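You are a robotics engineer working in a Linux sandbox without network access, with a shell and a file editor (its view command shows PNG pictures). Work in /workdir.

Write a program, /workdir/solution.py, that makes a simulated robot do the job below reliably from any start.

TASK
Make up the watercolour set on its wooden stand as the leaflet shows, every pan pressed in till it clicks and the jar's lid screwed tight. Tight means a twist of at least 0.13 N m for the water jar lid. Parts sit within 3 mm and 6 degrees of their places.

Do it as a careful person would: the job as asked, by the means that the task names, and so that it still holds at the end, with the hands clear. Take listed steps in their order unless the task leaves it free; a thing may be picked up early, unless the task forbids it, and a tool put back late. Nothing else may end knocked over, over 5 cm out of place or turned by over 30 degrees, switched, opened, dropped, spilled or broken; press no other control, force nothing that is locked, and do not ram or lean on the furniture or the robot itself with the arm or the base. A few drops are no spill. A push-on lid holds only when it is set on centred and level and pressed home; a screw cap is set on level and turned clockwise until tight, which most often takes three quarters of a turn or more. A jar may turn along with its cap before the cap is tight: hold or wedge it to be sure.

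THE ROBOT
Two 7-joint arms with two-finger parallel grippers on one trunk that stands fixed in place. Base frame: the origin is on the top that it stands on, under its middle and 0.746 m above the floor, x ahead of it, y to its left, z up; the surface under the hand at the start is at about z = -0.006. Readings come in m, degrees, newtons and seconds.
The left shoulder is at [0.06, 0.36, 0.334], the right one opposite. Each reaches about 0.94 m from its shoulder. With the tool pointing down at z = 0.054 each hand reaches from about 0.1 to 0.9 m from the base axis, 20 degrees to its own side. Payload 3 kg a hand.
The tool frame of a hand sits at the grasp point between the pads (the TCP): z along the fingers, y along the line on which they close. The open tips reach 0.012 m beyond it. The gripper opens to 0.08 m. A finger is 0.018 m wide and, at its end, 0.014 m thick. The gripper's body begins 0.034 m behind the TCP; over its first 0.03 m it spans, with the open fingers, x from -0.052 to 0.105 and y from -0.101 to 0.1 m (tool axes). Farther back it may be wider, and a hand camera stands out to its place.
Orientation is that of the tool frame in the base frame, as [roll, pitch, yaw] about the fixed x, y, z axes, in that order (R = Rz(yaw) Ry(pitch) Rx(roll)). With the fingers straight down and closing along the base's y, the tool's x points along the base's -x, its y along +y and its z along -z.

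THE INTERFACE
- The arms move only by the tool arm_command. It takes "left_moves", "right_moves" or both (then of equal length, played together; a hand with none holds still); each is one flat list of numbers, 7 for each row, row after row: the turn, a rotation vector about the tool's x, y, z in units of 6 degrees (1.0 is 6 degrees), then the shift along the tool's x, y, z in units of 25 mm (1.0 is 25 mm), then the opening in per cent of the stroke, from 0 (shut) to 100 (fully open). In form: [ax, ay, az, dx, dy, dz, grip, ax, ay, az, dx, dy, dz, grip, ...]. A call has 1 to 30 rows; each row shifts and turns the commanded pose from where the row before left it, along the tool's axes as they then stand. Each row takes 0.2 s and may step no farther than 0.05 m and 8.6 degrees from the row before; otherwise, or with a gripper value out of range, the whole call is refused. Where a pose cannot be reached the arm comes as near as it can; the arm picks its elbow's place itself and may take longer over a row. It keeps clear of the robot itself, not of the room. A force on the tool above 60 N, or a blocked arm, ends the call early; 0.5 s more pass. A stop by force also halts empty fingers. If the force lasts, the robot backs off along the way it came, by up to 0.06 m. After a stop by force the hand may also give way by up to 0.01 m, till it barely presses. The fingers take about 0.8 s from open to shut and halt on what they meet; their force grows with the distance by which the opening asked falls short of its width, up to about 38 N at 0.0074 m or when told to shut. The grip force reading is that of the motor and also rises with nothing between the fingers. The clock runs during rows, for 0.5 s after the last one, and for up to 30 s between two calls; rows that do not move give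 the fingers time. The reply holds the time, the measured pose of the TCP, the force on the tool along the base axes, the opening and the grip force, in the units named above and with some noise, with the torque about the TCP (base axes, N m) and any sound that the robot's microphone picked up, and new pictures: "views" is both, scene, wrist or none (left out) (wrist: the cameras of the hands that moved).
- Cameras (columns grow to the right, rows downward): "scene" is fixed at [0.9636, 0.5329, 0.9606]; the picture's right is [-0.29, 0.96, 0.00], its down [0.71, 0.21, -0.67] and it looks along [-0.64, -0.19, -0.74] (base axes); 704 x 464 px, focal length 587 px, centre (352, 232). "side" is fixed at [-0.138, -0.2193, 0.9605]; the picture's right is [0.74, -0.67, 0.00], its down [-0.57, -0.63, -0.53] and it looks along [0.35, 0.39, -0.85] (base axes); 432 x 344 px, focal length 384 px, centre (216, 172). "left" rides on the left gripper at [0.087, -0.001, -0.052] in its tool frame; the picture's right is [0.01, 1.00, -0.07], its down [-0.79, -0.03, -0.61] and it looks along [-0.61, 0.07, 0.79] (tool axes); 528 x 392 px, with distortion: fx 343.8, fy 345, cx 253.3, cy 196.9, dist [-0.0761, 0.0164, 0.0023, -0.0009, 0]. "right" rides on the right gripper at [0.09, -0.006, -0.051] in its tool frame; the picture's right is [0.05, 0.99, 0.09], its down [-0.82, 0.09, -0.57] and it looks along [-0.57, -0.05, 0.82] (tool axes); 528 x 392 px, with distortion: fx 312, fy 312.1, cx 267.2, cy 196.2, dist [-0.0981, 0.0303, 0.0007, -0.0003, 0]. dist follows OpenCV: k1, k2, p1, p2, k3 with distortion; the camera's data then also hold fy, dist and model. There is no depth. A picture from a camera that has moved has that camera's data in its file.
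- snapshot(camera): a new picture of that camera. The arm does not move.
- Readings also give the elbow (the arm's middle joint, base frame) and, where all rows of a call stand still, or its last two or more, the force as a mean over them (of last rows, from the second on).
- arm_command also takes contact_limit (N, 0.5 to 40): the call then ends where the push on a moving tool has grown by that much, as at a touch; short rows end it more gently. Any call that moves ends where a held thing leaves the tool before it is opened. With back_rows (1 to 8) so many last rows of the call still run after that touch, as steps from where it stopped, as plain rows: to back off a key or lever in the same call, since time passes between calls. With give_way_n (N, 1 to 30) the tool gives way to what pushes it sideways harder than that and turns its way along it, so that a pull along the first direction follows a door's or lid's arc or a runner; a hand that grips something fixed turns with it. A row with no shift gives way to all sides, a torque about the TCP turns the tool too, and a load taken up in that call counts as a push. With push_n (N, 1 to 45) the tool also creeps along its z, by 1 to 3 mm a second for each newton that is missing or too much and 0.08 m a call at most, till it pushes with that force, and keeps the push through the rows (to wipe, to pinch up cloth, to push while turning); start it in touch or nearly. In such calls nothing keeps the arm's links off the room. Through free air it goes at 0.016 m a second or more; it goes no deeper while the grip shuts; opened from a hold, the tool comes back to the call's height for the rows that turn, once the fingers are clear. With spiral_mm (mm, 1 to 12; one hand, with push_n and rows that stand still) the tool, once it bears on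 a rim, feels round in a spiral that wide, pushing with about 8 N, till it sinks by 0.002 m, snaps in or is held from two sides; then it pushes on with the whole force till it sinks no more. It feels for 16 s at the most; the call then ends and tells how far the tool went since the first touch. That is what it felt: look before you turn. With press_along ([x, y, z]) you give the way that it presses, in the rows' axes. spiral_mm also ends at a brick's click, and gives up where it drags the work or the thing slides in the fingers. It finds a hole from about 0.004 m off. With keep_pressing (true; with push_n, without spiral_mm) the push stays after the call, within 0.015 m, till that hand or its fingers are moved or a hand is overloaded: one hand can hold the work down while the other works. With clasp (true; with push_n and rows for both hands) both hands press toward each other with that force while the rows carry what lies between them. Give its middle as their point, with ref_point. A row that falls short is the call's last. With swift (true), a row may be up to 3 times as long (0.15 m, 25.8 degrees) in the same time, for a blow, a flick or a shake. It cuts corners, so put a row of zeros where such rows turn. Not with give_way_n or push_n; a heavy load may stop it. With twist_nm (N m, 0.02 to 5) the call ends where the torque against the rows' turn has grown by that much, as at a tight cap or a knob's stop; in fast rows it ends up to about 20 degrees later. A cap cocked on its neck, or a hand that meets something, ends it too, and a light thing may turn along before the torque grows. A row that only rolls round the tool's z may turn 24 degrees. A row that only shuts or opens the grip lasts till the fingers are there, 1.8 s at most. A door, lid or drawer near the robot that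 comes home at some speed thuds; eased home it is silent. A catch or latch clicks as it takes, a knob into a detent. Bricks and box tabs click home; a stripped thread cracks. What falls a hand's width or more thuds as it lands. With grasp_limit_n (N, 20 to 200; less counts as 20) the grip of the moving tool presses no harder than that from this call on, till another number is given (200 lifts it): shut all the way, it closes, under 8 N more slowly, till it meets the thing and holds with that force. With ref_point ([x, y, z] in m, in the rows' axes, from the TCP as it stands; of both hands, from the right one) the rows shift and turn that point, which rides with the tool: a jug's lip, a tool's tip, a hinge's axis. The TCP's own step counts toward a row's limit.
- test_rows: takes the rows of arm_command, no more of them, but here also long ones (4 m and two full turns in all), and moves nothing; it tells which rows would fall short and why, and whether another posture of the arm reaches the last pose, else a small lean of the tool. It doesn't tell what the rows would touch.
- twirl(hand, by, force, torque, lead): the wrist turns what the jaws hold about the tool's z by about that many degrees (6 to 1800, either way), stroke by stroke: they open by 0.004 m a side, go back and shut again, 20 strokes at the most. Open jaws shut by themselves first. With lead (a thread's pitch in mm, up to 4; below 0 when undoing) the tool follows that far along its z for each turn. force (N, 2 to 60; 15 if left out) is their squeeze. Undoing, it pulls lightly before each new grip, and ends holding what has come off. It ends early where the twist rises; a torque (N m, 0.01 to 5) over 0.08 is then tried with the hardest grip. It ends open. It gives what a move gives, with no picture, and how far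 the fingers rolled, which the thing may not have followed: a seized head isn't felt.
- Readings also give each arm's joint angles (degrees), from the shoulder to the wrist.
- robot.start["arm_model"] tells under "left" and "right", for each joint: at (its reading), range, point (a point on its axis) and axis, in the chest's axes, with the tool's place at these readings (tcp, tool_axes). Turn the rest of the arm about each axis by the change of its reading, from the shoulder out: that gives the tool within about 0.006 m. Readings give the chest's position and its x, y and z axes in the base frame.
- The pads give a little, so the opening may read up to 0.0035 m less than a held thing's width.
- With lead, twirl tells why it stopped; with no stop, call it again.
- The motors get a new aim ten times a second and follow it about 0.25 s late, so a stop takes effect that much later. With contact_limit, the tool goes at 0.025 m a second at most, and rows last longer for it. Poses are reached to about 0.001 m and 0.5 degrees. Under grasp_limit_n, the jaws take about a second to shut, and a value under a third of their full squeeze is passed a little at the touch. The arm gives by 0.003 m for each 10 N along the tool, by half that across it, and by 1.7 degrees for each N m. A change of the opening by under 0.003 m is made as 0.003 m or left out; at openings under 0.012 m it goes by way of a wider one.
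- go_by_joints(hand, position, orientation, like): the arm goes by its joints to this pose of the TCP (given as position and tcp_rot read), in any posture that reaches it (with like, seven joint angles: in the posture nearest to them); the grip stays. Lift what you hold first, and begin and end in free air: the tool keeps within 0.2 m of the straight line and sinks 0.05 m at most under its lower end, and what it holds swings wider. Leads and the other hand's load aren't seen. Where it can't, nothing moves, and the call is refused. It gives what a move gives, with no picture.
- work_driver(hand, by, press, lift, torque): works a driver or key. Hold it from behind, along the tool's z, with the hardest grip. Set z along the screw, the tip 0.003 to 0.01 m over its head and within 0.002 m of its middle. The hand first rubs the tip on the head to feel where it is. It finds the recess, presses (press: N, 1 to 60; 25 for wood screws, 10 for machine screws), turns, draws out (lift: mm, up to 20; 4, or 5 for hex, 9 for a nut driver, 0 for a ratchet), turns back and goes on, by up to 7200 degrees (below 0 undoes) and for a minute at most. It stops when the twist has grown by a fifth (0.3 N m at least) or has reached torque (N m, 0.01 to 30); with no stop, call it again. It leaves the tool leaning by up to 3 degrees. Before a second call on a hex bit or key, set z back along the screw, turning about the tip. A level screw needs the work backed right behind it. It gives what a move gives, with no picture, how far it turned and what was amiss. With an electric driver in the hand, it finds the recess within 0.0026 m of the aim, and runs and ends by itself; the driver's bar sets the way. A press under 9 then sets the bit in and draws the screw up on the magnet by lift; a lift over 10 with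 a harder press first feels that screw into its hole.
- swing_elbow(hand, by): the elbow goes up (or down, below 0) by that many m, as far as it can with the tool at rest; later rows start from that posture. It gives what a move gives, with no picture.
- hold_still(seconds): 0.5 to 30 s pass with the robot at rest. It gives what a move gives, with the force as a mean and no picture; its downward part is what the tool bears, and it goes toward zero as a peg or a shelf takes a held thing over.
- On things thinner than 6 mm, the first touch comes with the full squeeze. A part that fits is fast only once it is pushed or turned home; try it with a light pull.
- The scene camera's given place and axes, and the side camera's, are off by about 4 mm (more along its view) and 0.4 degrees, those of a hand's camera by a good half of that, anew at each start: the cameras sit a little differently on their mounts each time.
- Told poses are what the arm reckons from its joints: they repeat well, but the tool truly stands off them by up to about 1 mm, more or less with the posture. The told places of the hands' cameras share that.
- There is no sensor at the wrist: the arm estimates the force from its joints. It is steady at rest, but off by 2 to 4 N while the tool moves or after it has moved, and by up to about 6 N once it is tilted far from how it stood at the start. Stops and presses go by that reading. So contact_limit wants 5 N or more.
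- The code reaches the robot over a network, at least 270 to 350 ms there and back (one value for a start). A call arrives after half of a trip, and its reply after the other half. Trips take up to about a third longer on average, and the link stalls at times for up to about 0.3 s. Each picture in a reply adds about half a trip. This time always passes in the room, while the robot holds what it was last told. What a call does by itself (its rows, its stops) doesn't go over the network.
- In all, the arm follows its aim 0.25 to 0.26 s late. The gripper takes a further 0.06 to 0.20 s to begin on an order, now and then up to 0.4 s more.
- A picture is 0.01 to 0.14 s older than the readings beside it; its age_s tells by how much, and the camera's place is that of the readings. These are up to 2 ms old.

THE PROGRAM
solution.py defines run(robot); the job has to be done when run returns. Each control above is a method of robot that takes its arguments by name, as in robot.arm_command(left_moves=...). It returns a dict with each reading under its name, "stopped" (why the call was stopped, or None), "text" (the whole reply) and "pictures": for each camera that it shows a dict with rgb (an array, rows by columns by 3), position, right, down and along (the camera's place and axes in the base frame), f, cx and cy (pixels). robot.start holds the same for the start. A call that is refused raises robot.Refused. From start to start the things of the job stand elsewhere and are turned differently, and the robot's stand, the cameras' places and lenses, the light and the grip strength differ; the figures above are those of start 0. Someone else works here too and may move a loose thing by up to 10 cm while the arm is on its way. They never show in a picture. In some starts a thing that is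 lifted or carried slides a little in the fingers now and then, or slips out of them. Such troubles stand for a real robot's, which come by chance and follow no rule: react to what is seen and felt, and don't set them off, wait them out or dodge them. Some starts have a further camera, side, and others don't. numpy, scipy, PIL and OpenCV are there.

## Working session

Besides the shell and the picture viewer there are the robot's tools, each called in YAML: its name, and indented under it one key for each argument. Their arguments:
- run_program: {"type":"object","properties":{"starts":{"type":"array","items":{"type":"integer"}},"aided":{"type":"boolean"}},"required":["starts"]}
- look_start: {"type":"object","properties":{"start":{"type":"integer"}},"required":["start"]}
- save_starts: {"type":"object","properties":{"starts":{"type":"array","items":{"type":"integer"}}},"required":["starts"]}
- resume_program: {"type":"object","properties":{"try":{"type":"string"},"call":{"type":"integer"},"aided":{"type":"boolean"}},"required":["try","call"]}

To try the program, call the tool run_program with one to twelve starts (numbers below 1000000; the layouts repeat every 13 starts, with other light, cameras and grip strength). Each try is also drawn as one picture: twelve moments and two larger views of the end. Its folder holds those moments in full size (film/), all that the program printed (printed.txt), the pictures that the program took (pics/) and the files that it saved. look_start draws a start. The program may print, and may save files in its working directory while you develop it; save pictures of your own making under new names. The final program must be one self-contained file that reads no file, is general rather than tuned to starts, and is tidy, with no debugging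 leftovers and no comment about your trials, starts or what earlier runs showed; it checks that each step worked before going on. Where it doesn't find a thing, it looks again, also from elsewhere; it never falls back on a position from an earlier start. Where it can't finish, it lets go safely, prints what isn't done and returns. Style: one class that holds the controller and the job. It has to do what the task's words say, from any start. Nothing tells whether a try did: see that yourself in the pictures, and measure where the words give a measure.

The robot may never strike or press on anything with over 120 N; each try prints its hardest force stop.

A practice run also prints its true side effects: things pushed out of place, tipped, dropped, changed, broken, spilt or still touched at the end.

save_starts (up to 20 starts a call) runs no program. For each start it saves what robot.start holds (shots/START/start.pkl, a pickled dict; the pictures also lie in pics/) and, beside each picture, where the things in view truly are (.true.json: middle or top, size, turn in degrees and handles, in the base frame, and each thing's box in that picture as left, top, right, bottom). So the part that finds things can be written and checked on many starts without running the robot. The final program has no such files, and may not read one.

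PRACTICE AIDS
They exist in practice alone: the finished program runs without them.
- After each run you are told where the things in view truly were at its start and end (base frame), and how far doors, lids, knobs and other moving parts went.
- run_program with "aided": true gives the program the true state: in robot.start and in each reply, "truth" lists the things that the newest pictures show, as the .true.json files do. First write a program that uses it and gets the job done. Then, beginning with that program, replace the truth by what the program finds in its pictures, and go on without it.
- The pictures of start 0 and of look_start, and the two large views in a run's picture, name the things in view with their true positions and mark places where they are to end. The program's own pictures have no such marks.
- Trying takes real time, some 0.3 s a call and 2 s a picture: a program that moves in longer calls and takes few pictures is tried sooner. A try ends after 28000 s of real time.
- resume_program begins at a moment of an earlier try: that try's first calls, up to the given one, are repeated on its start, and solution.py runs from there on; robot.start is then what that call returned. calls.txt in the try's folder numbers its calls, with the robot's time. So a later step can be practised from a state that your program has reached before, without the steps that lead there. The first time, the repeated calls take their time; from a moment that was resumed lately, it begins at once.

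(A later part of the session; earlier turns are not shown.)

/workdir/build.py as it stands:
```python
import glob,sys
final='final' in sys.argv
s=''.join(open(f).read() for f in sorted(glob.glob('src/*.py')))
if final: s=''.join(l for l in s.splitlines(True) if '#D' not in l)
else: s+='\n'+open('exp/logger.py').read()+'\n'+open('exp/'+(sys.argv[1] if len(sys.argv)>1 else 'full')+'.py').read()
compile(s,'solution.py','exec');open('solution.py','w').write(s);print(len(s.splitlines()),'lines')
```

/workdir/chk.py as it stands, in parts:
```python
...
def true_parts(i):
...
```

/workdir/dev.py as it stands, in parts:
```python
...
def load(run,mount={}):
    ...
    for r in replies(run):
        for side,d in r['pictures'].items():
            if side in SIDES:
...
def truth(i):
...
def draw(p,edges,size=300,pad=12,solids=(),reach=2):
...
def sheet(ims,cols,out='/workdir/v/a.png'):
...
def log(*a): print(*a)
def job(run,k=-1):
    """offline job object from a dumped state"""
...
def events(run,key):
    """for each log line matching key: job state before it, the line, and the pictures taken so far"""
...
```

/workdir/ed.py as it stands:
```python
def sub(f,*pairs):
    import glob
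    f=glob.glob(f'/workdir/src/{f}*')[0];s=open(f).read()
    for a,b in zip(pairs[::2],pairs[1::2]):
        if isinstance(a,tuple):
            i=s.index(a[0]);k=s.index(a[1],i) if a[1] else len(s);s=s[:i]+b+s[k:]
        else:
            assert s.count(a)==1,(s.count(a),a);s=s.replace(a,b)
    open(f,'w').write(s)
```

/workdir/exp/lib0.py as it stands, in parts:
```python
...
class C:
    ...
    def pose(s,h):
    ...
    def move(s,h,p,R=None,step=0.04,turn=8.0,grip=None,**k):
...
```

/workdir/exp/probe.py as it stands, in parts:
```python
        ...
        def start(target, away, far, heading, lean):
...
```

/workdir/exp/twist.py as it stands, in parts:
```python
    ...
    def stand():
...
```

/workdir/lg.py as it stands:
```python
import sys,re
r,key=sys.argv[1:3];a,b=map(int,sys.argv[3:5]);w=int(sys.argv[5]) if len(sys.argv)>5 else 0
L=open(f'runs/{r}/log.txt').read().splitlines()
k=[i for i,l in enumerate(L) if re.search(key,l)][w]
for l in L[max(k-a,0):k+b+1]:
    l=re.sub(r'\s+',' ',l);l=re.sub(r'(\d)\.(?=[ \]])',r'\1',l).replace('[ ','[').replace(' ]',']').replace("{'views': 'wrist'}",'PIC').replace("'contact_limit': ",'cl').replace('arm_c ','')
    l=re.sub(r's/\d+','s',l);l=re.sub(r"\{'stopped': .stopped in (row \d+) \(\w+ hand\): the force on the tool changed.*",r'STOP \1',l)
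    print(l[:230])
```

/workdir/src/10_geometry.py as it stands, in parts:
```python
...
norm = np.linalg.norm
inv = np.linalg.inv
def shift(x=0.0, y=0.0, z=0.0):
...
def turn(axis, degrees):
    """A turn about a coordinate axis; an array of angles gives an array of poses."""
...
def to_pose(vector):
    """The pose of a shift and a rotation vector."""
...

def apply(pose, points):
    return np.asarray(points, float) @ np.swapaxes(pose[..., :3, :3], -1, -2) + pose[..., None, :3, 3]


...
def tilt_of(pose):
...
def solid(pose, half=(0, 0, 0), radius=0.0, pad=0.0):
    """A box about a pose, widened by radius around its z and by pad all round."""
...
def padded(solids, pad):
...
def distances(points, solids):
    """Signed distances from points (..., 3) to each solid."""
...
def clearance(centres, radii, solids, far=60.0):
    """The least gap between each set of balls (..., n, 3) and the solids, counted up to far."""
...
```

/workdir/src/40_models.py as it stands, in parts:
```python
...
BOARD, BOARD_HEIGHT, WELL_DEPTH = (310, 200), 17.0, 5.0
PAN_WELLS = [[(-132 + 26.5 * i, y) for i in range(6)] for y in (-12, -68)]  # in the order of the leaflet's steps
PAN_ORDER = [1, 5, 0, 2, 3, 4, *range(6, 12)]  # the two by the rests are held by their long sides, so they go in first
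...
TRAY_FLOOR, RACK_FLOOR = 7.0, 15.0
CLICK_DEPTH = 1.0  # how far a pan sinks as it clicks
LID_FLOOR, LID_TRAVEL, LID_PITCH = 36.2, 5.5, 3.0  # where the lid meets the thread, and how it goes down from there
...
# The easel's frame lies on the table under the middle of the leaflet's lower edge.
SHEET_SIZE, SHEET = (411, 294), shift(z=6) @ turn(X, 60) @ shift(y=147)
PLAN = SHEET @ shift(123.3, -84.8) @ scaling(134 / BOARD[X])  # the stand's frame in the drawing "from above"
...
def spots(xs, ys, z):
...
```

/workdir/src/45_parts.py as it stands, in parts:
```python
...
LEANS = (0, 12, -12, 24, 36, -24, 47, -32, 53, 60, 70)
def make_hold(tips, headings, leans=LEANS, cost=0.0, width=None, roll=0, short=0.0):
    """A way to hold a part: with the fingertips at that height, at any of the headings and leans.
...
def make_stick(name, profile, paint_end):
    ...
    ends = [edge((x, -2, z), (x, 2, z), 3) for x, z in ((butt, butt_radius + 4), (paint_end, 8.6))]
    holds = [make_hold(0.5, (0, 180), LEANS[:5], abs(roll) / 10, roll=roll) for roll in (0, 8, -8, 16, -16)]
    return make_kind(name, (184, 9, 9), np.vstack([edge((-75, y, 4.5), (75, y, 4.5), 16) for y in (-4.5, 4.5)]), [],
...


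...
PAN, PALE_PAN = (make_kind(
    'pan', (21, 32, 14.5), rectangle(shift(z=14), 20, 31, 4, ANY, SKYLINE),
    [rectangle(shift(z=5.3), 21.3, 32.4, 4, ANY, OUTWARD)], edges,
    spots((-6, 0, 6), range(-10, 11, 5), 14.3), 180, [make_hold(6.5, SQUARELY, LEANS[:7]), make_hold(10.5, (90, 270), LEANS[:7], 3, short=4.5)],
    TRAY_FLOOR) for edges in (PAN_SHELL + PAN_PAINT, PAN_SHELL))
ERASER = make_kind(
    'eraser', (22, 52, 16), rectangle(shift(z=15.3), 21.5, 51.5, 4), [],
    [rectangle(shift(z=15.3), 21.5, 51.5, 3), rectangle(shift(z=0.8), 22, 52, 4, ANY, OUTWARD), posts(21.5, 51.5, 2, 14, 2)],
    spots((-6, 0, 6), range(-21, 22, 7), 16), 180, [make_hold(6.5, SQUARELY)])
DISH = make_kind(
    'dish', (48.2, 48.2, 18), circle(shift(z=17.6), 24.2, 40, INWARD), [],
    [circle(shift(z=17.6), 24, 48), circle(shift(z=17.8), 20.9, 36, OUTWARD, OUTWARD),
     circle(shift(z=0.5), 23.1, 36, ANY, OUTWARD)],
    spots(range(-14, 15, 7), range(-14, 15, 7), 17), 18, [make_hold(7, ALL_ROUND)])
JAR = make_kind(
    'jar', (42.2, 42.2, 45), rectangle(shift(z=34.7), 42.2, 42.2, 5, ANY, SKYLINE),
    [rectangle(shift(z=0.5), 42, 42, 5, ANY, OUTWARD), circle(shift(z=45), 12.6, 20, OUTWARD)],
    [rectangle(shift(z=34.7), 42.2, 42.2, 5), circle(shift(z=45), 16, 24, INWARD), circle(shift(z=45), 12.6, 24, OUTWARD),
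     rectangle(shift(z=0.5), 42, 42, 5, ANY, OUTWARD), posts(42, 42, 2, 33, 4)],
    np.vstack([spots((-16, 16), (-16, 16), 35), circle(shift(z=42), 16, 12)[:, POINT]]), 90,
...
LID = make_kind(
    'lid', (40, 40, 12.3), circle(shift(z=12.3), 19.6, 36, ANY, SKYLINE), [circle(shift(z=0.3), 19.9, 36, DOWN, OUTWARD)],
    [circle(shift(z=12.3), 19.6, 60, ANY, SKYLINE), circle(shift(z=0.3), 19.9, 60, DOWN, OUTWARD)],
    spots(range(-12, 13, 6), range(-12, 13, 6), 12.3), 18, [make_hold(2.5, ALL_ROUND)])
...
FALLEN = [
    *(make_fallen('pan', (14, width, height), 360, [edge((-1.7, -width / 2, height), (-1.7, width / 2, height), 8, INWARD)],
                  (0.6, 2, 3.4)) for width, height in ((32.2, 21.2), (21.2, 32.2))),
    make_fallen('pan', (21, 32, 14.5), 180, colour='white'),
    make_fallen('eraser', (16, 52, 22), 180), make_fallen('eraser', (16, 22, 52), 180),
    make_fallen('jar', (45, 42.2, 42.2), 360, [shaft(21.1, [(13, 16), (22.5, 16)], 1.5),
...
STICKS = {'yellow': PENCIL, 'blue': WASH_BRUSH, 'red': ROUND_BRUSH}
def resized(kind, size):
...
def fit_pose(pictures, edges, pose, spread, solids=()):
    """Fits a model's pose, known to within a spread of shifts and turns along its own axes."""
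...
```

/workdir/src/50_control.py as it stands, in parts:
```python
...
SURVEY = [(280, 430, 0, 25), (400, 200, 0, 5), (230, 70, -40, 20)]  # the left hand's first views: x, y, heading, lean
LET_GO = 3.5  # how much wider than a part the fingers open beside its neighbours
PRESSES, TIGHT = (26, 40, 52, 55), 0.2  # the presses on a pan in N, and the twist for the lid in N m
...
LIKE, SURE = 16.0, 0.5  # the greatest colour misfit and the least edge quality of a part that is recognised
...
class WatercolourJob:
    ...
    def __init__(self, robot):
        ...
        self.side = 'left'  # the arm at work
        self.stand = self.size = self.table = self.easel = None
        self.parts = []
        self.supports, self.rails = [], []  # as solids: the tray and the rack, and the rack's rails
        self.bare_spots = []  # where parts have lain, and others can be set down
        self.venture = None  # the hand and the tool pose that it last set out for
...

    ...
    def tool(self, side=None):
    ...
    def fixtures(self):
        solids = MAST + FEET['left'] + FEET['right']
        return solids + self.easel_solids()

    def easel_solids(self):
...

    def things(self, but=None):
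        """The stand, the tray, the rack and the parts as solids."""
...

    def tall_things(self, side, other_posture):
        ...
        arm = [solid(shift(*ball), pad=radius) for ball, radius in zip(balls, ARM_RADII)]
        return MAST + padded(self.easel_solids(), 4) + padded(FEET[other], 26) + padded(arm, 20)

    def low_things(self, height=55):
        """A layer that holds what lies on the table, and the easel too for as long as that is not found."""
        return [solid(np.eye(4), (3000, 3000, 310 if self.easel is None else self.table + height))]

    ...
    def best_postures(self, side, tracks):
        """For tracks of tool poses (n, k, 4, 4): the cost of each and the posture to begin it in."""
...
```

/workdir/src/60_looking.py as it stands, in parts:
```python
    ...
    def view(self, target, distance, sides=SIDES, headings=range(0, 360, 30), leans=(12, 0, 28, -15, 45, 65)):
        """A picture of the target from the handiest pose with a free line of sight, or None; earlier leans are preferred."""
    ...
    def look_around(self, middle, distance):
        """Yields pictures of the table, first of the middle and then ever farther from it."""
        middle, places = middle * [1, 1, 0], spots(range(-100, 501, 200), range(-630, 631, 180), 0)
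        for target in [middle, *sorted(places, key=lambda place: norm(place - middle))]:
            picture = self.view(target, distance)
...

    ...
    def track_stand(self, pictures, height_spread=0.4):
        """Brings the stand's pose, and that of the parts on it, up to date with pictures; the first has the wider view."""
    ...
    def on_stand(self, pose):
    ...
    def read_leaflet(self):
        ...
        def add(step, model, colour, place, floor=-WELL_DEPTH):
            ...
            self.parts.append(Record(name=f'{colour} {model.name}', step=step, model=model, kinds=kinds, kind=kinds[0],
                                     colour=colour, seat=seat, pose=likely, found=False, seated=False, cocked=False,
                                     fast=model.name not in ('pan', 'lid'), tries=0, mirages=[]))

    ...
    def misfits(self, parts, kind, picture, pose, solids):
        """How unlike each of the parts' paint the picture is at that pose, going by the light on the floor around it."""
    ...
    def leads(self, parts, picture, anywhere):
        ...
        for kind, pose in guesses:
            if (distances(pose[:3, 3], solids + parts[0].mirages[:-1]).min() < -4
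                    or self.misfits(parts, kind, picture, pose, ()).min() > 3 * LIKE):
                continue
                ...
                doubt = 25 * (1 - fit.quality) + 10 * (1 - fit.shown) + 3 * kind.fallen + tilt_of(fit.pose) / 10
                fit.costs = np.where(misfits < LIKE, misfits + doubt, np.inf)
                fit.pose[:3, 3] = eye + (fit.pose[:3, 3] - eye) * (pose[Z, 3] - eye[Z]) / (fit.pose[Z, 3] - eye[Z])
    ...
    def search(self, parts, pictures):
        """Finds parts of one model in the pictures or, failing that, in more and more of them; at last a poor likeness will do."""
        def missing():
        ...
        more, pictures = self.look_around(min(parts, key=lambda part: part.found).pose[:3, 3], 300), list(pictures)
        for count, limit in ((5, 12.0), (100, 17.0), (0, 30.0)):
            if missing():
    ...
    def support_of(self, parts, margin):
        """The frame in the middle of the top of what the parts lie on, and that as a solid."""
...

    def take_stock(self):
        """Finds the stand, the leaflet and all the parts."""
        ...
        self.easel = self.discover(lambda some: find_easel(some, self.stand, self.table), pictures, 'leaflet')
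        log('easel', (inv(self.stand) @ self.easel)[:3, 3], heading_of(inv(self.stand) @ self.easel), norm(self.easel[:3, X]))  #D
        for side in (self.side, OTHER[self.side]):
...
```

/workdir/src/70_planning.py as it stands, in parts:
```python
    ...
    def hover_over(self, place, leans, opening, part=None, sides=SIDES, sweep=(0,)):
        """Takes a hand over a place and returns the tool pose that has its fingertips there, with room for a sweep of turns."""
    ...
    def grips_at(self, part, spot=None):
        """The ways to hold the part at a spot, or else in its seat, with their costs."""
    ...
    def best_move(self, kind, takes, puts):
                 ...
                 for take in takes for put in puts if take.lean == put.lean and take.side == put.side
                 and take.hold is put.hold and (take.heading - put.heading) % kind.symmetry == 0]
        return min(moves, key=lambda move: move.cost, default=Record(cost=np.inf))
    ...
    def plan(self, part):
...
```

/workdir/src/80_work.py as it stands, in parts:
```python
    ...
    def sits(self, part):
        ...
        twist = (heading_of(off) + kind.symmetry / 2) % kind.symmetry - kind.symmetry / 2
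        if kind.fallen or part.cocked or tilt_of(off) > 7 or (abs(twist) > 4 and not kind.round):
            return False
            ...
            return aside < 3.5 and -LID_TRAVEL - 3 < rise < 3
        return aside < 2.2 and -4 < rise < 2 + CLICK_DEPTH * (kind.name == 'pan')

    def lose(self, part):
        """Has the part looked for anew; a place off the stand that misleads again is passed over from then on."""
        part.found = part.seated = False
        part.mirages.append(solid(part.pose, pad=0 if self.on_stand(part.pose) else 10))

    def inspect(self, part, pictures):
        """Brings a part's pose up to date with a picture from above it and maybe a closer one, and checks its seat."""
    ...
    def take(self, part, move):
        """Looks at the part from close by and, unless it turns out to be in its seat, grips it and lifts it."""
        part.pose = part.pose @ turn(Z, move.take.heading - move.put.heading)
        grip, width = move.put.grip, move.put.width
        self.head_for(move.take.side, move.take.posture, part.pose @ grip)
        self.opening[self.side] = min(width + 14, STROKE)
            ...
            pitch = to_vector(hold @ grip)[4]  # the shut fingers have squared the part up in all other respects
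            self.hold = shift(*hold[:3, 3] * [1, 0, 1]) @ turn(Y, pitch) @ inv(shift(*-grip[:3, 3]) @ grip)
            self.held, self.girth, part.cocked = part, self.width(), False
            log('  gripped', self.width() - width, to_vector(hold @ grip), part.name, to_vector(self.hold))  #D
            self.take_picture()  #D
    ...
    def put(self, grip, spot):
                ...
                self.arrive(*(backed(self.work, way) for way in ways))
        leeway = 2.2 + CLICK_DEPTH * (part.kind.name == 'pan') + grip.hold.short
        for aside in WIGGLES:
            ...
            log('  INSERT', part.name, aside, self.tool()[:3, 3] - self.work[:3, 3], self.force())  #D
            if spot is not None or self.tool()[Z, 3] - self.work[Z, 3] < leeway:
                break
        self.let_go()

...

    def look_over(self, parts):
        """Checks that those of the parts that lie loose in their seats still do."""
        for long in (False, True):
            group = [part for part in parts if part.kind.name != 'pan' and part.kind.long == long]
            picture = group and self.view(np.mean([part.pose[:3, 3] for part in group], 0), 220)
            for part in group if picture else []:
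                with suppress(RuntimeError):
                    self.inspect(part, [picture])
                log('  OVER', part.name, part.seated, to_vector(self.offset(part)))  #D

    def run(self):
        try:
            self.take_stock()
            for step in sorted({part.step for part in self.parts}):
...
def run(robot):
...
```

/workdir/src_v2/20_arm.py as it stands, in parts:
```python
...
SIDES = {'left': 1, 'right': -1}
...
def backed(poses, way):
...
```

View /workdir/v/a.png

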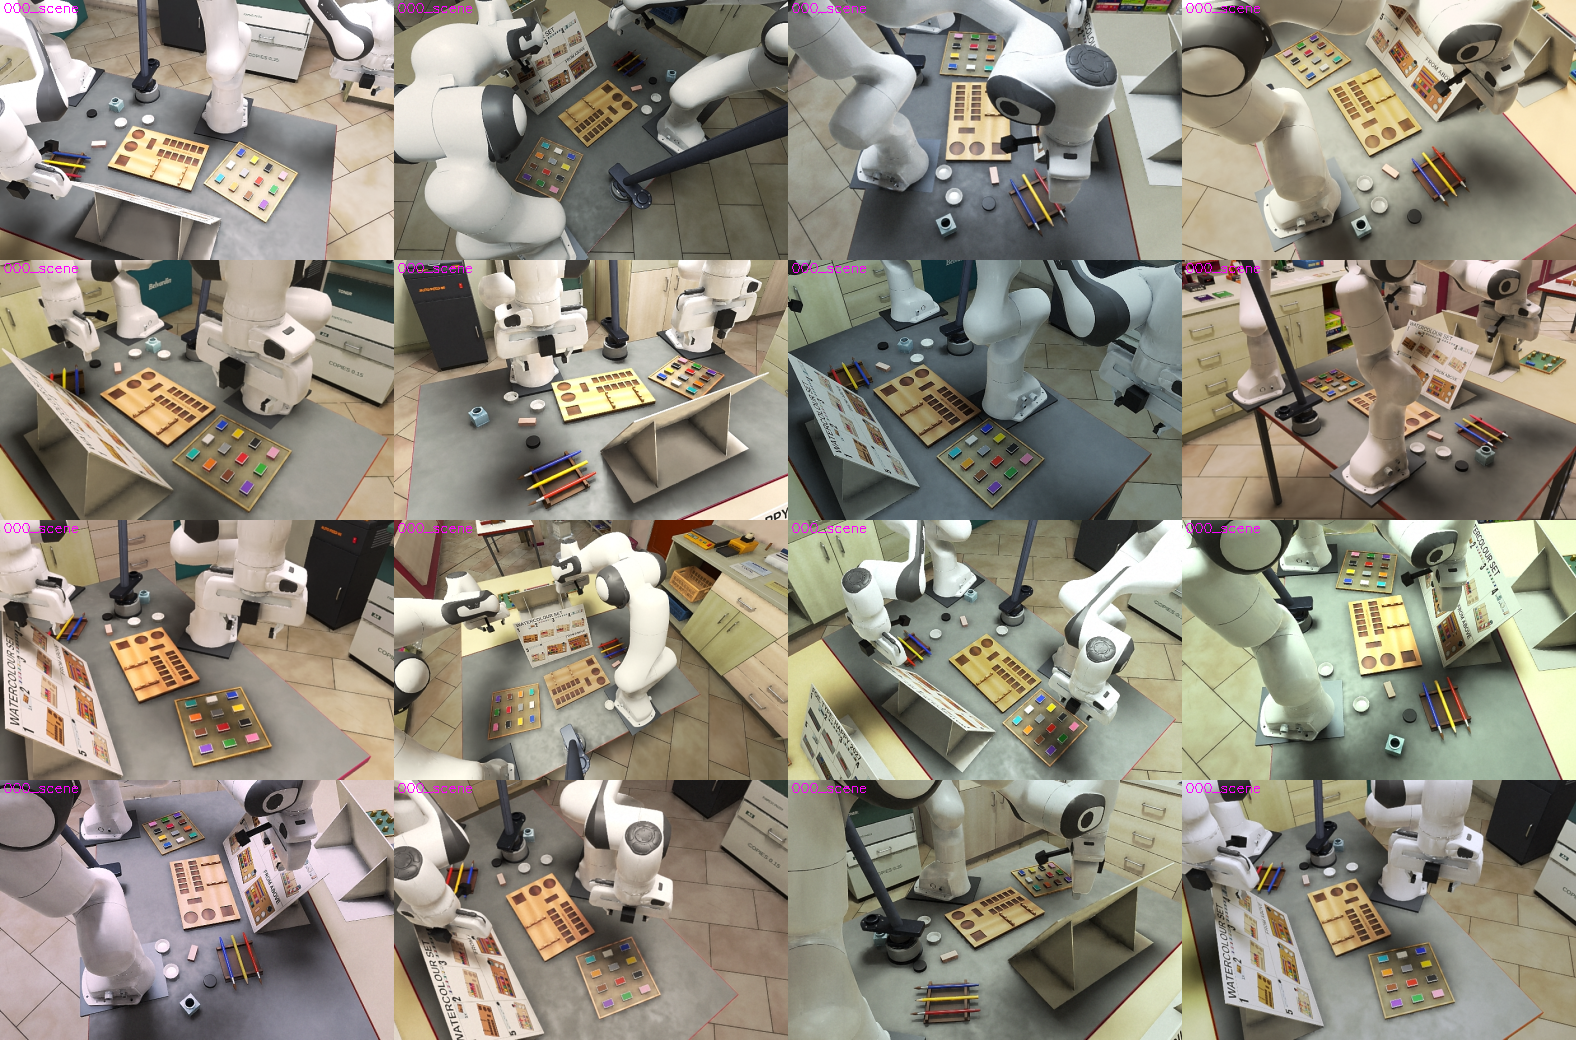

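```bash
cd /workdir && cat > t20.py <<'EOF'
from dev import *
ims=[]
for i in range(13):
    T={t['name']:t for t in truth(i)};s=T['wooden paint stand'];S=shift(*np.array(s['centre'])*1000*[1,1,0],)@turn(Z,s['yaw'])
    acc=None
    for k in (i,i+13,i+26):
        r=pickle.load(open(f'shots/{k}/start.pkl','rb'))
        for cam,d in r['pictures'].items():
            if cam not in('scene','side'):continue
            p=make_picture(d,'left',shift(z=-5000),0,np.eye(4));p.free[:]=1
            c,v=plane_view(p,S@shift(100,150,-5),(750,550),4);c=c*v[...,None]
            acc=[c,v*1.] if acc is None else [acc[0]+c,acc[1]+v]
    im=np.ascontiguousarray((acc[0]/np.maximum(acc[1],1)[...,None])[::-1,:,::-1].astype(np.uint8))
    for y in (0,200,400,600):cv2.line(im,(0,137-(y-150)//4),(400,137-(y-150)//4),(0,255,0) if y==400 else (255,0,0),1)
    cv2.putText(im,f"{i} {s['yaw']}",(3,270),0,.6,(0,255,255),2);ims.append(im)
sheet(ims,4)
EOF
python t20.py; grep -h "^easel" runs/01[0-48]*/log.txt runs/00[89]*/log.txt | sort | awk '{print}' | uniq | head -30; grep -il leaflet shots/*/pics/*.true.json | head -3
```

```text
easel [  0.19 204.05 -17.72] 9.98 0.98
easel [  0.2  203.98 -17.82] 10. 0.98
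easel [ -5.06 134.07 -17.23] -0.73 1.09
easel [ -5.08 134.34 -17.46] -0.73 1.09
easel [ -5.12 134.3  -17.43] -0.73 1.09
easel [ -5.28 134.75 -17.44] -0.76 1.09
easel [ -6.75 182.45 -17.93] -3.28 0.97
easel [ -6.77 182.37 -17.85] -3.3 0.97
easel [ -6.81 182.32 -17.88] -3.28 0.97
easel [-122.94  196.09  -16.19] -1.65 1.06
easel [-123.    196.7   -17.23] -1.52 1.06
easel [-123.13  196.28  -16.09] -1.65 1.06
easel [-123.51  196.51  -16.44] -1.68 1.06
easel [-18.35 195.23 -18.05] 4.64 1.01
easel [-41.43 188.79 -18.82] -3.4 1.09
easel [-41.46 188.71 -18.41] -3.4 1.09
easel [-47.67 170.62 -18.04] -6.83 1.02
easel [-51.46 181.44 -18.69] 0.35 0.96
easel [-51.5  181.63 -18.59] 0.33 0.96
easel [-53.42 172.65 -18.27] -4.48 1.09
easel [-53.43 172.83 -18.28] -4.46 1.1
easel [-53.51 172.79 -18.36] -4.46 1.09
easel [-53.73 173.09 -18.2 ] -4.5 1.1
easel [-67.86 180.65 -18.38] 0.34 1.1
easel [-71.67 147.12 -17.2 ] 3.98 1.09
easel [-73.98 167.02 -17.69] 1.64 1.01
easel [-74.07 167.81 -18.07] 1.73 1.01
```

View /workdir/v/a.png

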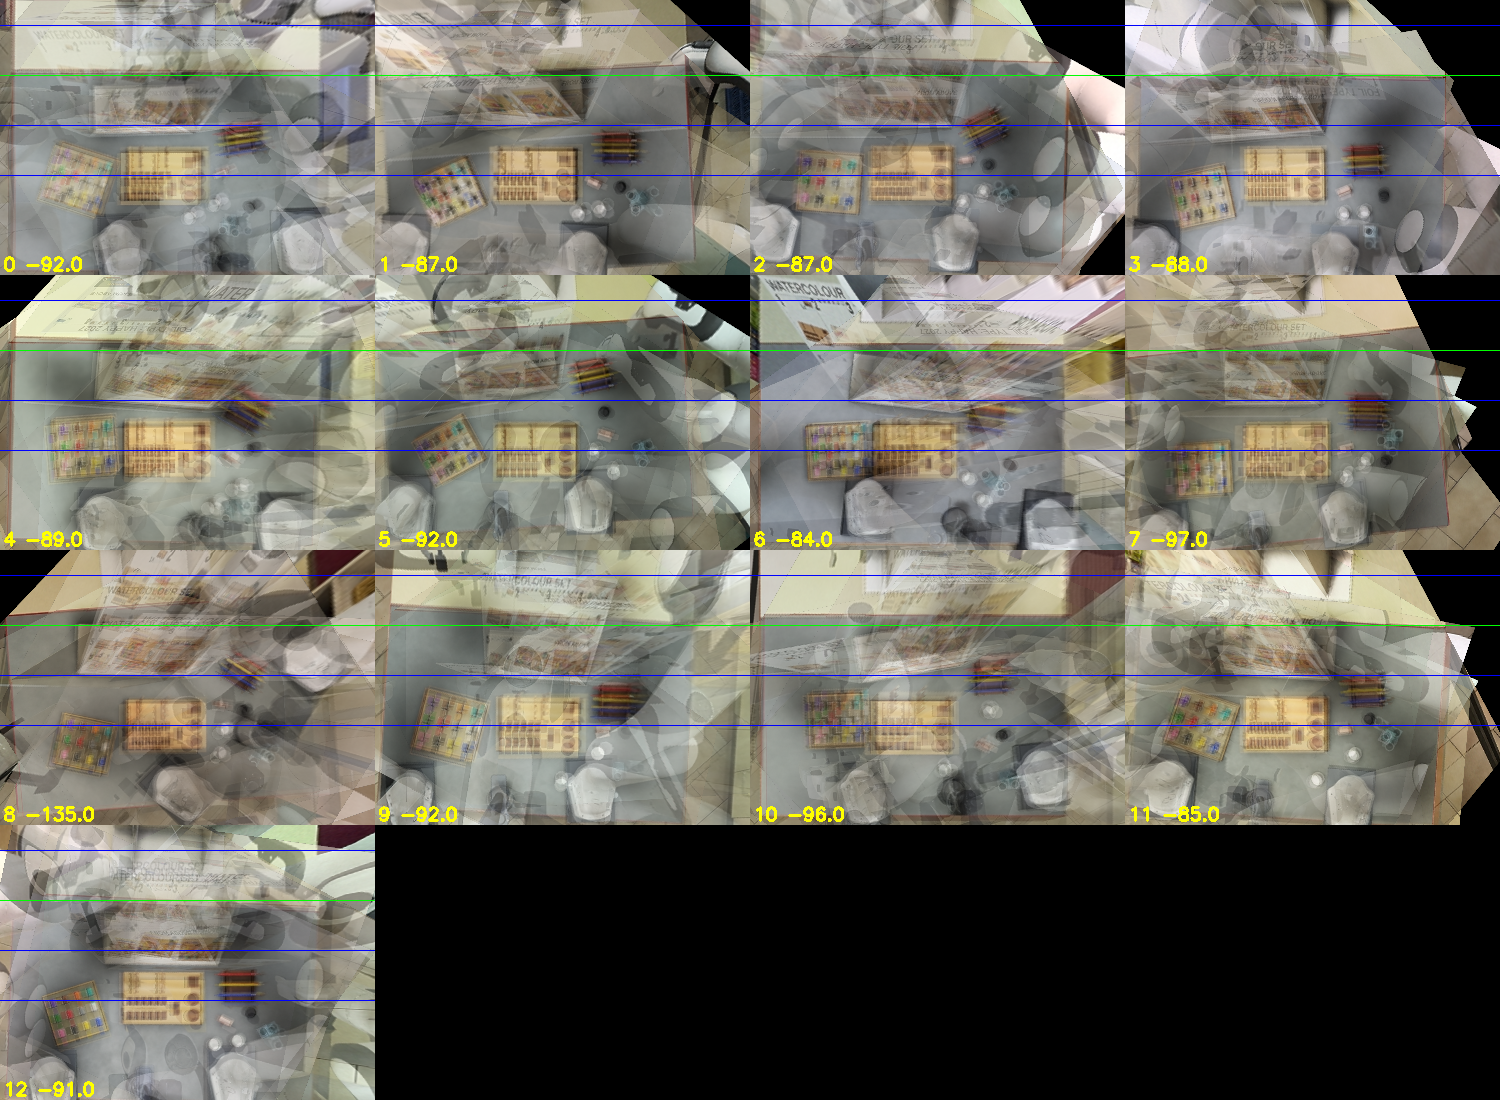

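```bash
cd /workdir && grep -H "STAND AGAIN 0.[6-9]\|STAND AGAIN 1" runs/*/log.txt | cut -c1-120 | awk -F: '!s[$1]++'; grep -c "no longer" runs/*/log.txt | grep -v ":0"; cat > t21.py <<'EOF'
# draw the fitted part in the last two pictures for log lines matching a regex: run regex [run regex...]
from dev import *
import dev,sys; dev.log=lambda *a:0
ims=[]
for r,key in zip(sys.argv[1::2],sys.argv[2::2]):
    for j,l,pics in events(r,key):
        p=[p for p in j.parts if p.name in l and (p.kind.name!='dish' or not p.seated)][0];print(r,l.strip())
        j.track_stand(pics[-2:][::-1]);v=np.array([float(x) for x in re.findall(r'\[(.*?)\]',l)[-1].split()])
        for pic in pics[-2:]: ims.append(draw(pic,moved(j.stand@p.seat@to_pose(v),p.kind.edges),330,25,j.things(p)))
sheet(ims[:12],4)
EOF
python t21.py 018_start134 "SEAT white pan" 018_start142 "SEAT white pan" 018_start130 "SEAT white pan"
```

```text
runs/018_start138/log.txt:  STAND AGAIN 0.99 300 [-22.05  78.48   1.81   0.     0.    -2.61]
runs/010_start1/log.txt:5
runs/010_start11/log.txt:1
runs/010_start4/log.txt:3
runs/014_start4/log.txt:9
runs/018_start130/log.txt:7
018_start134 SEAT white pan False [-3.99  0.25  0.5   0.07  5.83  1.07]
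018_start134 SEAT white pan True [-1.77  0.79 -1.84  0.    0.    0.37]
018_start142 SEAT white pan True [-0.9   0.84 -0.68  0.    0.   -0.05]
018_start130 SEAT white pan True [0.05 0.34 0.91 0.   0.   0.07]
```

View /workdir/v/a.png

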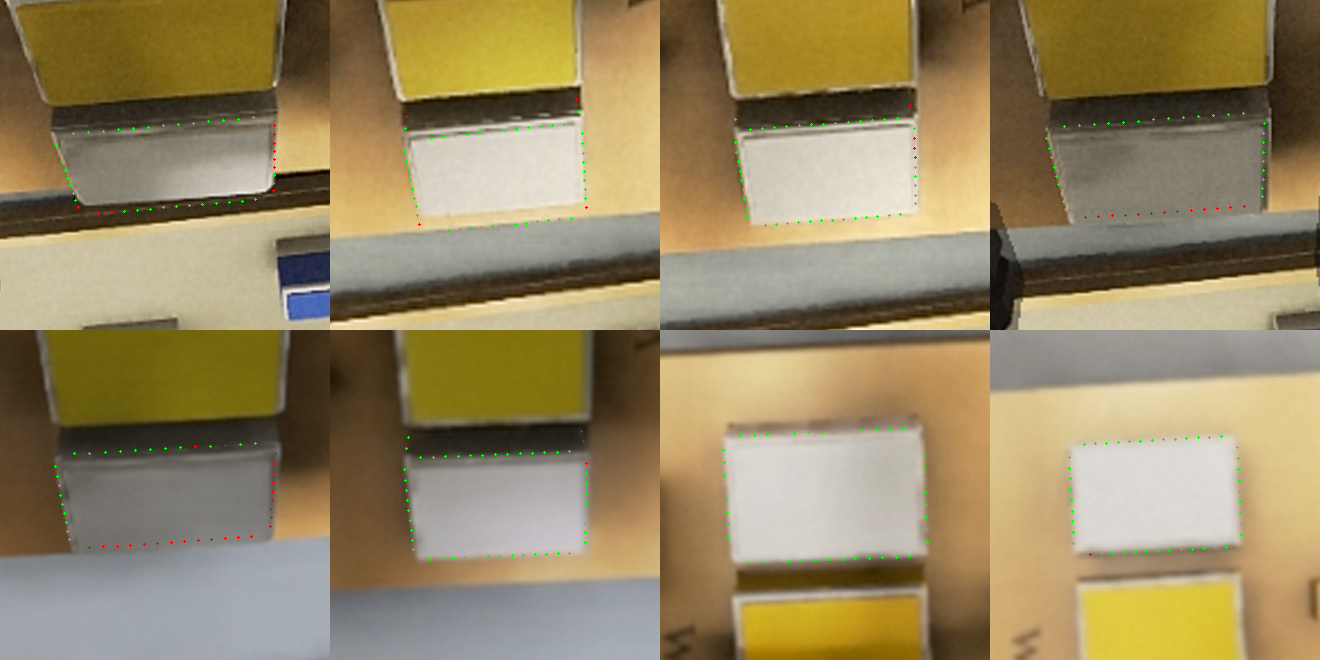

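```bash
cd /workdir && python ev.py runs/010_start1 runs/010_start11 runs/010_start4 2>&1 | grep "==\|longer" | cut -c1-200; grep -B3 -A0 "no longer" runs/010_start{1,11,4}/log.txt | grep "track\|longer" | cut -c1-150; python lg.py 018_start134 "SEAT white pan" 9 0
```

```text
== runs/010_start1
    m=re.match(r'PLAN (.*) (l|r)\w+ (\d+) (\d+) lean (\S+) tips (\S+) (\S+) cost \S+ \S+ (N|\[)',l);print(o);o=f'#{n} {t}s {m[1][-10:]} {m[2]}{m[5]}'+(' t'+m[6])*(m[6] in('10.5','36.5'))+' VIA'*(m[8]=
runs/010_start1/log.txt-  track orange pan False q 0.37 0.26 shown 1. col 12.64 [-0.65 -1.91  2.51  0.    0.   -0.01] [362.93 114.93  12.26]
runs/010_start1/log.txt:TROUBLE the orange pan is no longer there
runs/010_start1/log.txt-  track red pan False q 0.47 0. shown 1. col 0.54 [-0.04 -0.   -0.08  0.    0.    0.01] [248.27 201.04   8.92]
runs/010_start1/log.txt:TROUBLE the red pan is no longer there
runs/010_start1/log.txt-  track black pan False q 0.09 0.09 shown 1. col 6.95 [-4.68 -1.17  0.88  0.    0.    3.57] [-125.04  120.98    8.45]
runs/010_start1/log.txt:TROUBLE the black pan is no longer there
runs/010_start1/log.txt-  track black pan False q 0.09 0.09 shown 1. col 7.18 [ 3.38 -1.13  0.57  0.    0.    0.81] [-118.33  105.65    5.32]
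runs/010_start1/log.txt:TROUBLE the black pan is no longer there
runs/010_start1/log.txt-  track black pan False q 0.33 0.31 shown 0.84 col 11.06 [-0.28  9.12  0.85  0.    0.    0.32] [ 491.9  -416.89   10.13]
runs/010_start1/log.txt:TROUBLE the black pan is no longer there
runs/010_start11/log.txt-  track green pan False q 0.46 0. shown 1. col 1.79 [-0.05  0.01 -0.18  0.    0.   -0.01] [305.02 334.31   8.84]
runs/010_start11/log.txt:TROUBLE the green pan is no longer there
runs/010_start4/log.txt-  track blue pan False q 0.5 0.01 shown 1. col 0.24 [ 0.01 -0.02 -0.25  0.    0.   -0.01] [260.66 342.54  14.5 ]
runs/010_start4/log.txt:TROUBLE the blue pan is no longer there
runs/010_start4/log.txt-  track blue pan False q 0.06 0.06 shown 1. col 29.73 [-4.49  0.49  0.21  0.    0.   -1.59] [ 670.79 -739.87   16.21]
runs/010_start4/log.txt:TROUBLE the blue pan is no longer there
runs/010_start4/log.txt-  track blue pan False q 0.06 0.06 shown 1. col 34.82 [-2.43 -3.32  0.16  0.    0.   -0.98] [ 708.55 -942.41   18.71]
runs/010_start4/log.txt:TROUBLE the blue pan is no longer there
 #137 308s r [302.7 251.6 34.9] [180 12 -89] F [0 4 1] w 33.2 {cl7} 
 INSERT white pan (0, 0) [-0.04 0.97 0.23] [0.2 3.5 1.3]
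 #138 310s r [302.8 251 34.3] [180 12 -89] F [2 1 0] w 37.2 
 #139 311s r [302.3 250.3 53.6] [180 12 -89] F [2 0 -0] w 37.2 
 #140 312s r [302.3 250.4 53.4] [180 12 -89] F [2 0 0] w 61.2 PIC 
 #141 315s r [303.4 233.9 132.2] [180 12 -89] F [2 1 0] w 61.2 
 #142 316s r [303.3 234 131.9] [180 12 -89] F [2 1 0] w 61.2 PIC 
 stand 0.98 212 [0.19 -0.07 0.25 0 0 -0]
 track white pan q 0.88 0.84 shown 0.81 col 1.16 [-4.74 0.51 -1.51 0.08 5.83 0.75] [302.82 256.06 22.06]
 SEAT white pan False [-3.99 0.25 0.5 0.07 5.83 1.07]
```

```bash
cd /workdir && cp -r src src_v3 && python - <<'EOF'
from ed import sub
sub('40','CLICK_DEPTH = 1.0','CLICK_DEPTH = 1.7')
sub('45',"""    holds = [make_hold(0.5, (0, 180), LEANS[:5], abs(roll) / 10, roll=roll) for roll in (0, 8, -8, 16, -16)]""",
"""    holds = [make_hold(0.5, (0, 180), LEANS[:5], abs(roll) / 10, roll=roll, short=roll ** 2 / 300) for roll in range(-32, 33, 8)]""")
sub('50',"self.stand = self.size = self.table = self.easel = None\n","self.stand = self.size = self.table = self.easel = None\n        self.home = None  # where the stand was first seen\n        self.backdrop = []  # as solids: the leaflet, and the room behind it, where anything may stand\n",
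("        solids = MAST + FEET['left']","    def things"),"        return MAST + FEET['left'] + FEET['right'] + self.backdrop\n\n",
"padded(self.easel_solids(), 4)","padded(self.backdrop, 4)",
"310 if self.easel is None","TALL if self.easel is None",
"LET_GO = 3.5","TALL = 315.0  # how high a thing that has not been seen may stand\nLET_GO = 3.5")
sub('60',"""        middle, places = middle * [1, 1, 0], spots(range(-100, 501, 200), range(-630, 631, 180), 0)
""","""        middle, places = middle * [1, 1, 0], spots(range(100, 501, 200), range(-540, 541, 180), 0)
        if self.backdrop:
            places = apply(self.home, spots(range(-480, 601, 180), (-230, -30, 170), -self.home[Z, 3]))
""",
"""        log('easel',""","""        self.fence_off()
        log('easel',""",
"    def take_stock(self):","""    def fence_off(self):
        \"\"\"Notes the leaflet and all that lies behind it as out of bounds.\"\"\"
        size, self.home = norm(self.easel[:3, X]), self.stand.copy()
        rear = (inv(self.home) @ self.easel)[Y, 3] + EASEL_DEPTH
        self.backdrop = [solid(self.easel @ SHEET @ scaling(1 / size) @ shift(z=-40), (*np.multiply(SHEET_SIZE, size / 2) + 4, 40)),
                         solid(self.home @ shift(y=rear + 1000), (2000, 1000, TALL))]

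    def take_stock(self):""",
"; at last a poor likeness will do.",".",
"((5, 12.0), (100, 17.0), (0, 30.0))","((5, 11.0), (100, 14.0), (0, 16.0))",
"seated=False, cocked=False,\n                                     fast","seated=False, bedded=False,\n                                     cocked=False, fast",
"""            if (distances(pose[:3, 3], solids + parts[0].mirages[:-1]).min() < -4
                    or self.misfits(parts, kind, picture, pose, ()).min() > 3 * LIKE):""",
"""            if distances(pose[:3, 3], solids).min() < -4 or self.misfits(parts, kind, picture, pose, ()).min() > 3 * LIKE:""",
"""                fit.costs = np.where""","""                doubt += 3 * sum(norm(place - fit.pose[:2, 3]) < 10 for place in parts[0].mirages)
                fit.costs = np.where""")
sub('40',"SHEET_SIZE, SHEET = (411, 294),","EASEL_DEPTH = 230.0\nSHEET_SIZE, SHEET = (411, 294),")
sub('70',"take.hold is put.hold and","take.hold.tips == put.hold.tips and")
sub('80',"""return aside < 2.2 and -4""","""return aside < (5 if part.bedded and not kind.long else 2.2) and -4""",
"""        if kind.fallen or part.cocked or tilt_of(off) > 7 or""","""        if kind.fallen or part.cocked or tilt_of(off) > 8 or""",
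("    def lose(self","    def inspect"),'''    def lose(self, part):
        """Has the part looked for anew, with some doubt about the place that it was thought to be in."""
        part.found = part.seated = part.bedded = False
        part.mirages.append(part.pose[:2, 3])

''',
"""        part.pose = part.pose @ turn(Z, move.take.heading - move.put.heading)
        grip, width = move.put.grip, move.put.width
""","""        grip, width = move.take.grip, move.take.width
""",
"""            self.hold = shift(*hold[:3, 3] * [1, 0, 1]) @ turn(Y, pitch) @ inv(shift(*-grip[:3, 3]) @ grip)
            self.held, self.girth, part.cocked = part, self.width(), False
""","""            self.hold = shift(*hold[:3, 3] * [1, 0, 1]) @ turn(Y, pitch) @ inv(turn_of(move.put.grip))
            self.held, self.girth = part, self.width()
            part.pose, part.bedded, part.cocked = self.tool() @ self.hold, False, False
""",
"""            if spot is not None or self.tool()[Z, 3] - self.work[Z, 3] < leeway:
                break
""","""            part.bedded = spot is None and self.tool()[Z, 3] - self.work[Z, 3] < leeway
            if spot is not None or self.tool()[Z, 3] - self.work[Z, 3] < leeway + grip.hold.short:
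                break
""",
"leeway = 2.2 + CLICK_DEPTH * (part.kind.name == 'pan') + grip.hold.short","leeway = 3.2 if part.kind.name == 'pan' else 2.2",
("    def look_over","    def run(self)"),'''    def look_over(self, parts):
        """Has those of the parts inspected again that lay loose in their seats and now seem to have moved."""
        covered = ('pan', 'jar') if any(part.kind.name == 'lid' for part in parts) else ('pan',)
        for long in (False, True):
            group = [part for part in parts if part.kind.name not in covered and part.kind.long == long]
            if group and (picture := self.view(np.mean([part.pose[:3, 3] for part in group], 0), 220)):
                self.track_stand([picture])
                for part in group:
                    fit = fit_pose([picture], part.kind.edges, part.pose, (3, 3, 0, 0, 0, 3), self.things(part) + self.fixtures())
                    part.seated = fit.quality > SURE and norm(fit.values[:2]) < 2.5
                    log('  OVER', part.name, part.seated, fit.quality, fit.values)  #D

''')
sub('10',"def apply(pose","def turn_of(pose):\n    return shift(*-pose[:3, 3]) @ pose\n\n\ndef apply(pose")
EOF
cat > mc.py <<'EOF'
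"""offline planner over moved stands: mc.py n runs..."""
from dev import *
import dev,sys,time
from chk import true_parts
dev.log=lambda *a:0
K={'pan':PAN,'eraser':ERASER,'dish':DISH,'jar':JAR,'lid':LID}
RUNS={0:'018_start130',1:'010_start1',2:'013_start2',3:'008_start3',4:'018_start134',6:'009_start6',7:'013_start7',8:'013_start8',9:'014_start9',10:'013_start10',11:'010_start11',12:'018_start142'}
def fresh(r):
    j=job(r,0);j.balked=[];T=true_parts(int(r.split('start')[1]));j.fence_off();j.held=None
    for k,p in enumerate(j.parts):
        m=STICKS[p.colour] if p.kind.long else PALE_PAN if p.name in('white pan','pink pan') else K[p.kind.name]
        p.model=m;p.kinds=[resized(q,j.size) for q in [m]+FALLEN if q.name==m.name];p.kind=p.kinds[0];p.name=p.colour+' '+m.name
        p.mirages=[];p.cocked=p.bedded=p.seated=False;p.tries=0
        c=[t for n,t in T if n==p.name]
        if c and (p.kind.long or not p.found or norm(c[0][:3,3]-p.pose[:3,3])>5 and p.kind.name=='pan'):p.pose=c[-1]
        p.pose=p.pose.copy();p.pose[2,3]=j.table+p.kind.floor+p.kind.half[2];p.found=True
        if m is LID:p.seat[2,3]=LID_FLOOR*j.size+p.kind.half[2]
    wells=PAN_WELLS[0]+PAN_WELLS[1]
    for p,i in zip(j.parts,PAN_ORDER):p.seat[:2,3]=np.multiply(wells[i],j.size)
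    tray,ts=j.support_of([p for p in j.parts if p.kind.name=='pan'],(35,35))
    rack,rs=j.support_of([p for p in j.parts if p.kind.long],(55,20));j.supports=[ts,rs]
    j.rails=[solid(rack @ shift(x * j.size, z=-15), (5, 65, 20)) for x in (-50, 50)]
    j.bare_spots=[np.r_[p.pose[:2,3],j.table] for p in j.parts if not p.kind.floor]+[tray[:3,3]]
    j.head_for=lambda *a:0
    return j
def scenario(a):
    i,seed=a;j=fresh(RUNS[i]);R=np.random.default_rng(seed+100*i);d=np.zeros(2)
    rim=rectangle(shift(z=-15),*np.multiply(BOARD,j.size),8)[:,POINT];obs=j.things()[1:4]+j.things()[6:]+j.fixtures()+[np.r_[p[:14],60,p[15:]] for p in PLATES]
    for _ in range(500*(seed>0)):
        t=R.uniform(0,7);d=R.uniform(50,100)*np.array([np.cos(t),np.sin(t)])
        if distances(apply(j.stand@shift(*d),rim),obs).min()>2 and not any(j.on_stand(shift(*-j.stand[:2,:2]@d)@p.pose) for p in j.parts):break
    else:
        if seed: return f'{i} no room'
    j.stand=j.stand@shift(*d);o=[]
    for k,p in enumerate(j.parts):
        for _ in range(3*(k not in (3,4,8,9,10) or not seed)):
            try:m=j.plan(p)
            except RuntimeError as e: o.append(f'!!{k}:{p.kind.name}({len(j.grips_at(p,p.pose))},{len(j.grips_at(p))})');break
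            j.side=m.take.side
            if m.put.cost>6 or m.take.cost>8 or m.put.spot is not None:o.append(f'{k}:{p.kind.name} {m.take.cost:.0f}/{m.put.cost:.0f}'+'V'*(m.put.spot is not None)+f'r{m.put.hold.roll}'*bool(m.put.hold.roll))
            if m.put.spot is None:break
            p.pose=m.put.spot
        p.pose=j.stand@p.seat
        try:
            if k in(0,1,2,6,11):j.hover_over(p.pose@shift(z=p.kind.half[2]+1),LEANS,0,p)
            if k==19:j.hover_over(p.pose@shift(z=2.5-p.kind.half[2]),[0],54,p,sweep=(0,35,75))
        except RuntimeError:o.append(f'!!fasten{k}')
    return f'{i} {d.round()} '+' '.join(o)
if __name__=='__main__':
    from multiprocessing import Pool
    L=[int(x) for x in sys.argv[3:]] or list(RUNS)
    for s in Pool(2).imap(scenario,[(i,s) for i in L for s in range(int(sys.argv[1]),int(sys.argv[2]))]):print(s,flush=True)
EOF
python build.py full && python names.py && time OMP_NUM_THREADS=1 timeout 570 python mc.py 1 4
```

```text
1686 lines
unknown attrs set()
unused ['__getattr__', 'resumed', '_SHOTS']
0 [41. 57.] !!16:pencil(137,0)
0 [13. 51.] 16:pencil 0/8r-16
0 [51. 35.] 
1 [-11.  78.] !!16:pencil(70,0)
1 [35. 71.] 
1 [-35.  50.] 
2 [-17.  58.] 16:pencil 0/7r16
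2 [12. 62.] !!16:pencil(65,0)
2 [14. 54.] 5:pan 1/1V 16:pencil 0/6r16
3 [-57.  20.] 15:jar 2/2V
3 [ 19. -83.] 
3 [ 47. -30.] 
4 [ 38. -60.] !!fasten19
4 [ 50. -11.] !!fasten19
4 [ 28. -62.] !!fasten19
6 [53. 21.] 2:pan 2/3V 6:pan 10/7
6 [53. 23.] 2:pan 2/3V 6:pan 10/7
6 [49. 31.] 6:pan 10/6
7 [-40.  62.] !!16:pencil(73,0) !!fasten19
7 [-40. -34.] !!fasten19
7 [-29.  44.] !!fasten19
8 [-12.  70.] 15:jar 8/5
8 [44. 35.] 
8 [52. 11.] 11:pan 5/7
9 [-31.  47.] 15:jar 5/3V !!fasten19
9 [45. 51.] 5:pan 2/1V 14:dish 5/5V 15:jar 5/3V !!fasten19
9 [ 9. 54.] 15:jar 5/3V !!fasten19
10 [52. 31.] 
10 [14. 54.] 
10 [16. 61.] 
11 [ -4. -83.] 5:pan 3/1V 11:pan 2/1V 13:dish 9/3
11 [ 18. -67.] 5:pan 3/1V 11:pan 2/1V
11 [  4. -61.] 5:pan 3/1V 11:pan 2/1V
12 [-60.   2.] 15:jar 2/1V
12 [64. 21.] 14:dish 6/5V 15:jar 2/1V !!16:pencil(72,0)
12 [-43. -70.] 
real	6m9.267s
user	10m39.395s
sys	1m14.160s
```

```bash
cd /workdir && python - <<'EOF'
from ed import sub
sub('80',"shift(z=kind.holds[0].tips - kind.half[Z] - sunk)","shift(z=-kind.half[Z] / 3 - sunk)")
EOF
sed -i 's/shift(z=2.5-p.kind.half\[2\]),\[0\],54/shift(z=-p.kind.half[2]\/3),[0],54/' mc.py
cat > t22.py <<'EOF'
from mc import *
for i,d in ((0,(41,57)),(1,(-11,78)),(12,(64,21))):
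    j=fresh(RUNS[i]);j.stand=j.stand@shift(*d)
    for p in j.parts[:16]:p.pose=j.stand@p.seat
    p=j.parts[16];print(i,(inv(j.easel)@j.stand@p.seat)[:3,3])
    for h in p.kind.holds:
      for heading in (0,180):
        t=shift(z=h.short)@j.stand@p.seat@tips_at(h.tips-p.kind.half[2],heading,0,h.roll)
        if (inv(j.stand)@t)[1,2]<.2:continue
        tr=np.array([backed(t,w) for w in (100,60,20,0)]);P=apply(tr,gripper_points(12.5))
        print(h.roll,heading,distances(P,j.things(p)).min().round(1),distances(P,j.fixtures()).min((1,2)),clearance(apply(tr,HAND_BALLS[:,:3]),HAND_BALLS[:,3],padded(j.backdrop,4)),[j.best_postures(s,tr[None,[0,2,3]])[0] for s in SIDES])
EOF
python t22.py
```

```text
0 [ 52.33 -28.71  31.58]
-32 0 -3.2 [106.63  71.35  36.07  26.1 ] [60.   60.   41.31 31.34] [array([4.67]), array([1.06])]
-24 0 1.8 [87.44 55.12 22.81 12.84] [60.   58.85 26.53 16.56] [array([4.32]), array([1.66])]
-16 0 3.9 [65.27 36.54  7.82 -2.15] [60.   40.42 11.7   1.72] [array([3.76]), array([3.3])]
16 180 3.9 [65.27 36.54  7.82 -2.15] [60.   40.42 11.7   1.72] [array([6.32]), array([3.19])]
24 180 1.8 [87.44 55.12 22.81 12.84] [60.   58.85 26.53 16.56] [array([4.35]), array([1.62])]
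32 180 -3.2 [106.63  71.35  36.07  26.1 ] [60.   60.   41.31 31.34] [array([4.68]), array([1.05])]
1 [-57.11 -27.77  32.88]
-32 0 -3.2 [105.98  70.7   35.42  25.39] [60.   60.   41.34 31.32] [array([1.45]), array([2.11])]
-24 0 1.8 [86.91 54.57 22.23 12.21] [60.   58.94 26.6  16.58] [array([1.8]), array([2.3])]
-16 0 4.1 [64.8  36.03  7.25 -2.77] [60.   40.57 11.8   1.78] [array([3.22]), array([3.92])]
16 180 4.1 [64.8  36.03  7.25 -2.77] [60.   40.57 11.8   1.78] [array([3.44]), array([3.16])]
24 180 1.8 [86.91 54.57 22.23 12.21] [60.   58.94 26.6  16.58] [array([1.86]), array([1.86])]
32 180 -3.2 [105.98  70.7   35.42  25.39] [60.   60.   41.34 31.32] [array([1.46]), array([1.81])]
12 [  7.92 -27.43  28.47]
-32 0 -3.2 [107.16  71.81  36.47  26.45] [60.   60.   41.86 31.83] [array([1.54]), array([3.16])]
-24 0 1.8 [88.34 55.95 23.56 13.53] [60.   59.47 27.08 17.05] [array([1.84]), array([2.9])]
-16 0 3.9 [66.18 37.36  8.55 -1.47] [60.   41.05 12.24  2.22] [array([3.19]), array([4.04])]
16 180 3.9 [66.18 37.36  8.55 -1.47] [60.   41.05 12.24  2.22] [array([3.37]), array([3.23])]
24 180 1.8 [88.34 55.95 23.56 13.53] [60.   59.47 27.08 17.05] [array([1.88]), array([2.34])]
32 180 -3.2 [107.16  71.81  36.47  26.45] [60.   60.   41.86 31.83] [array([1.54]), array([2.32])]
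```

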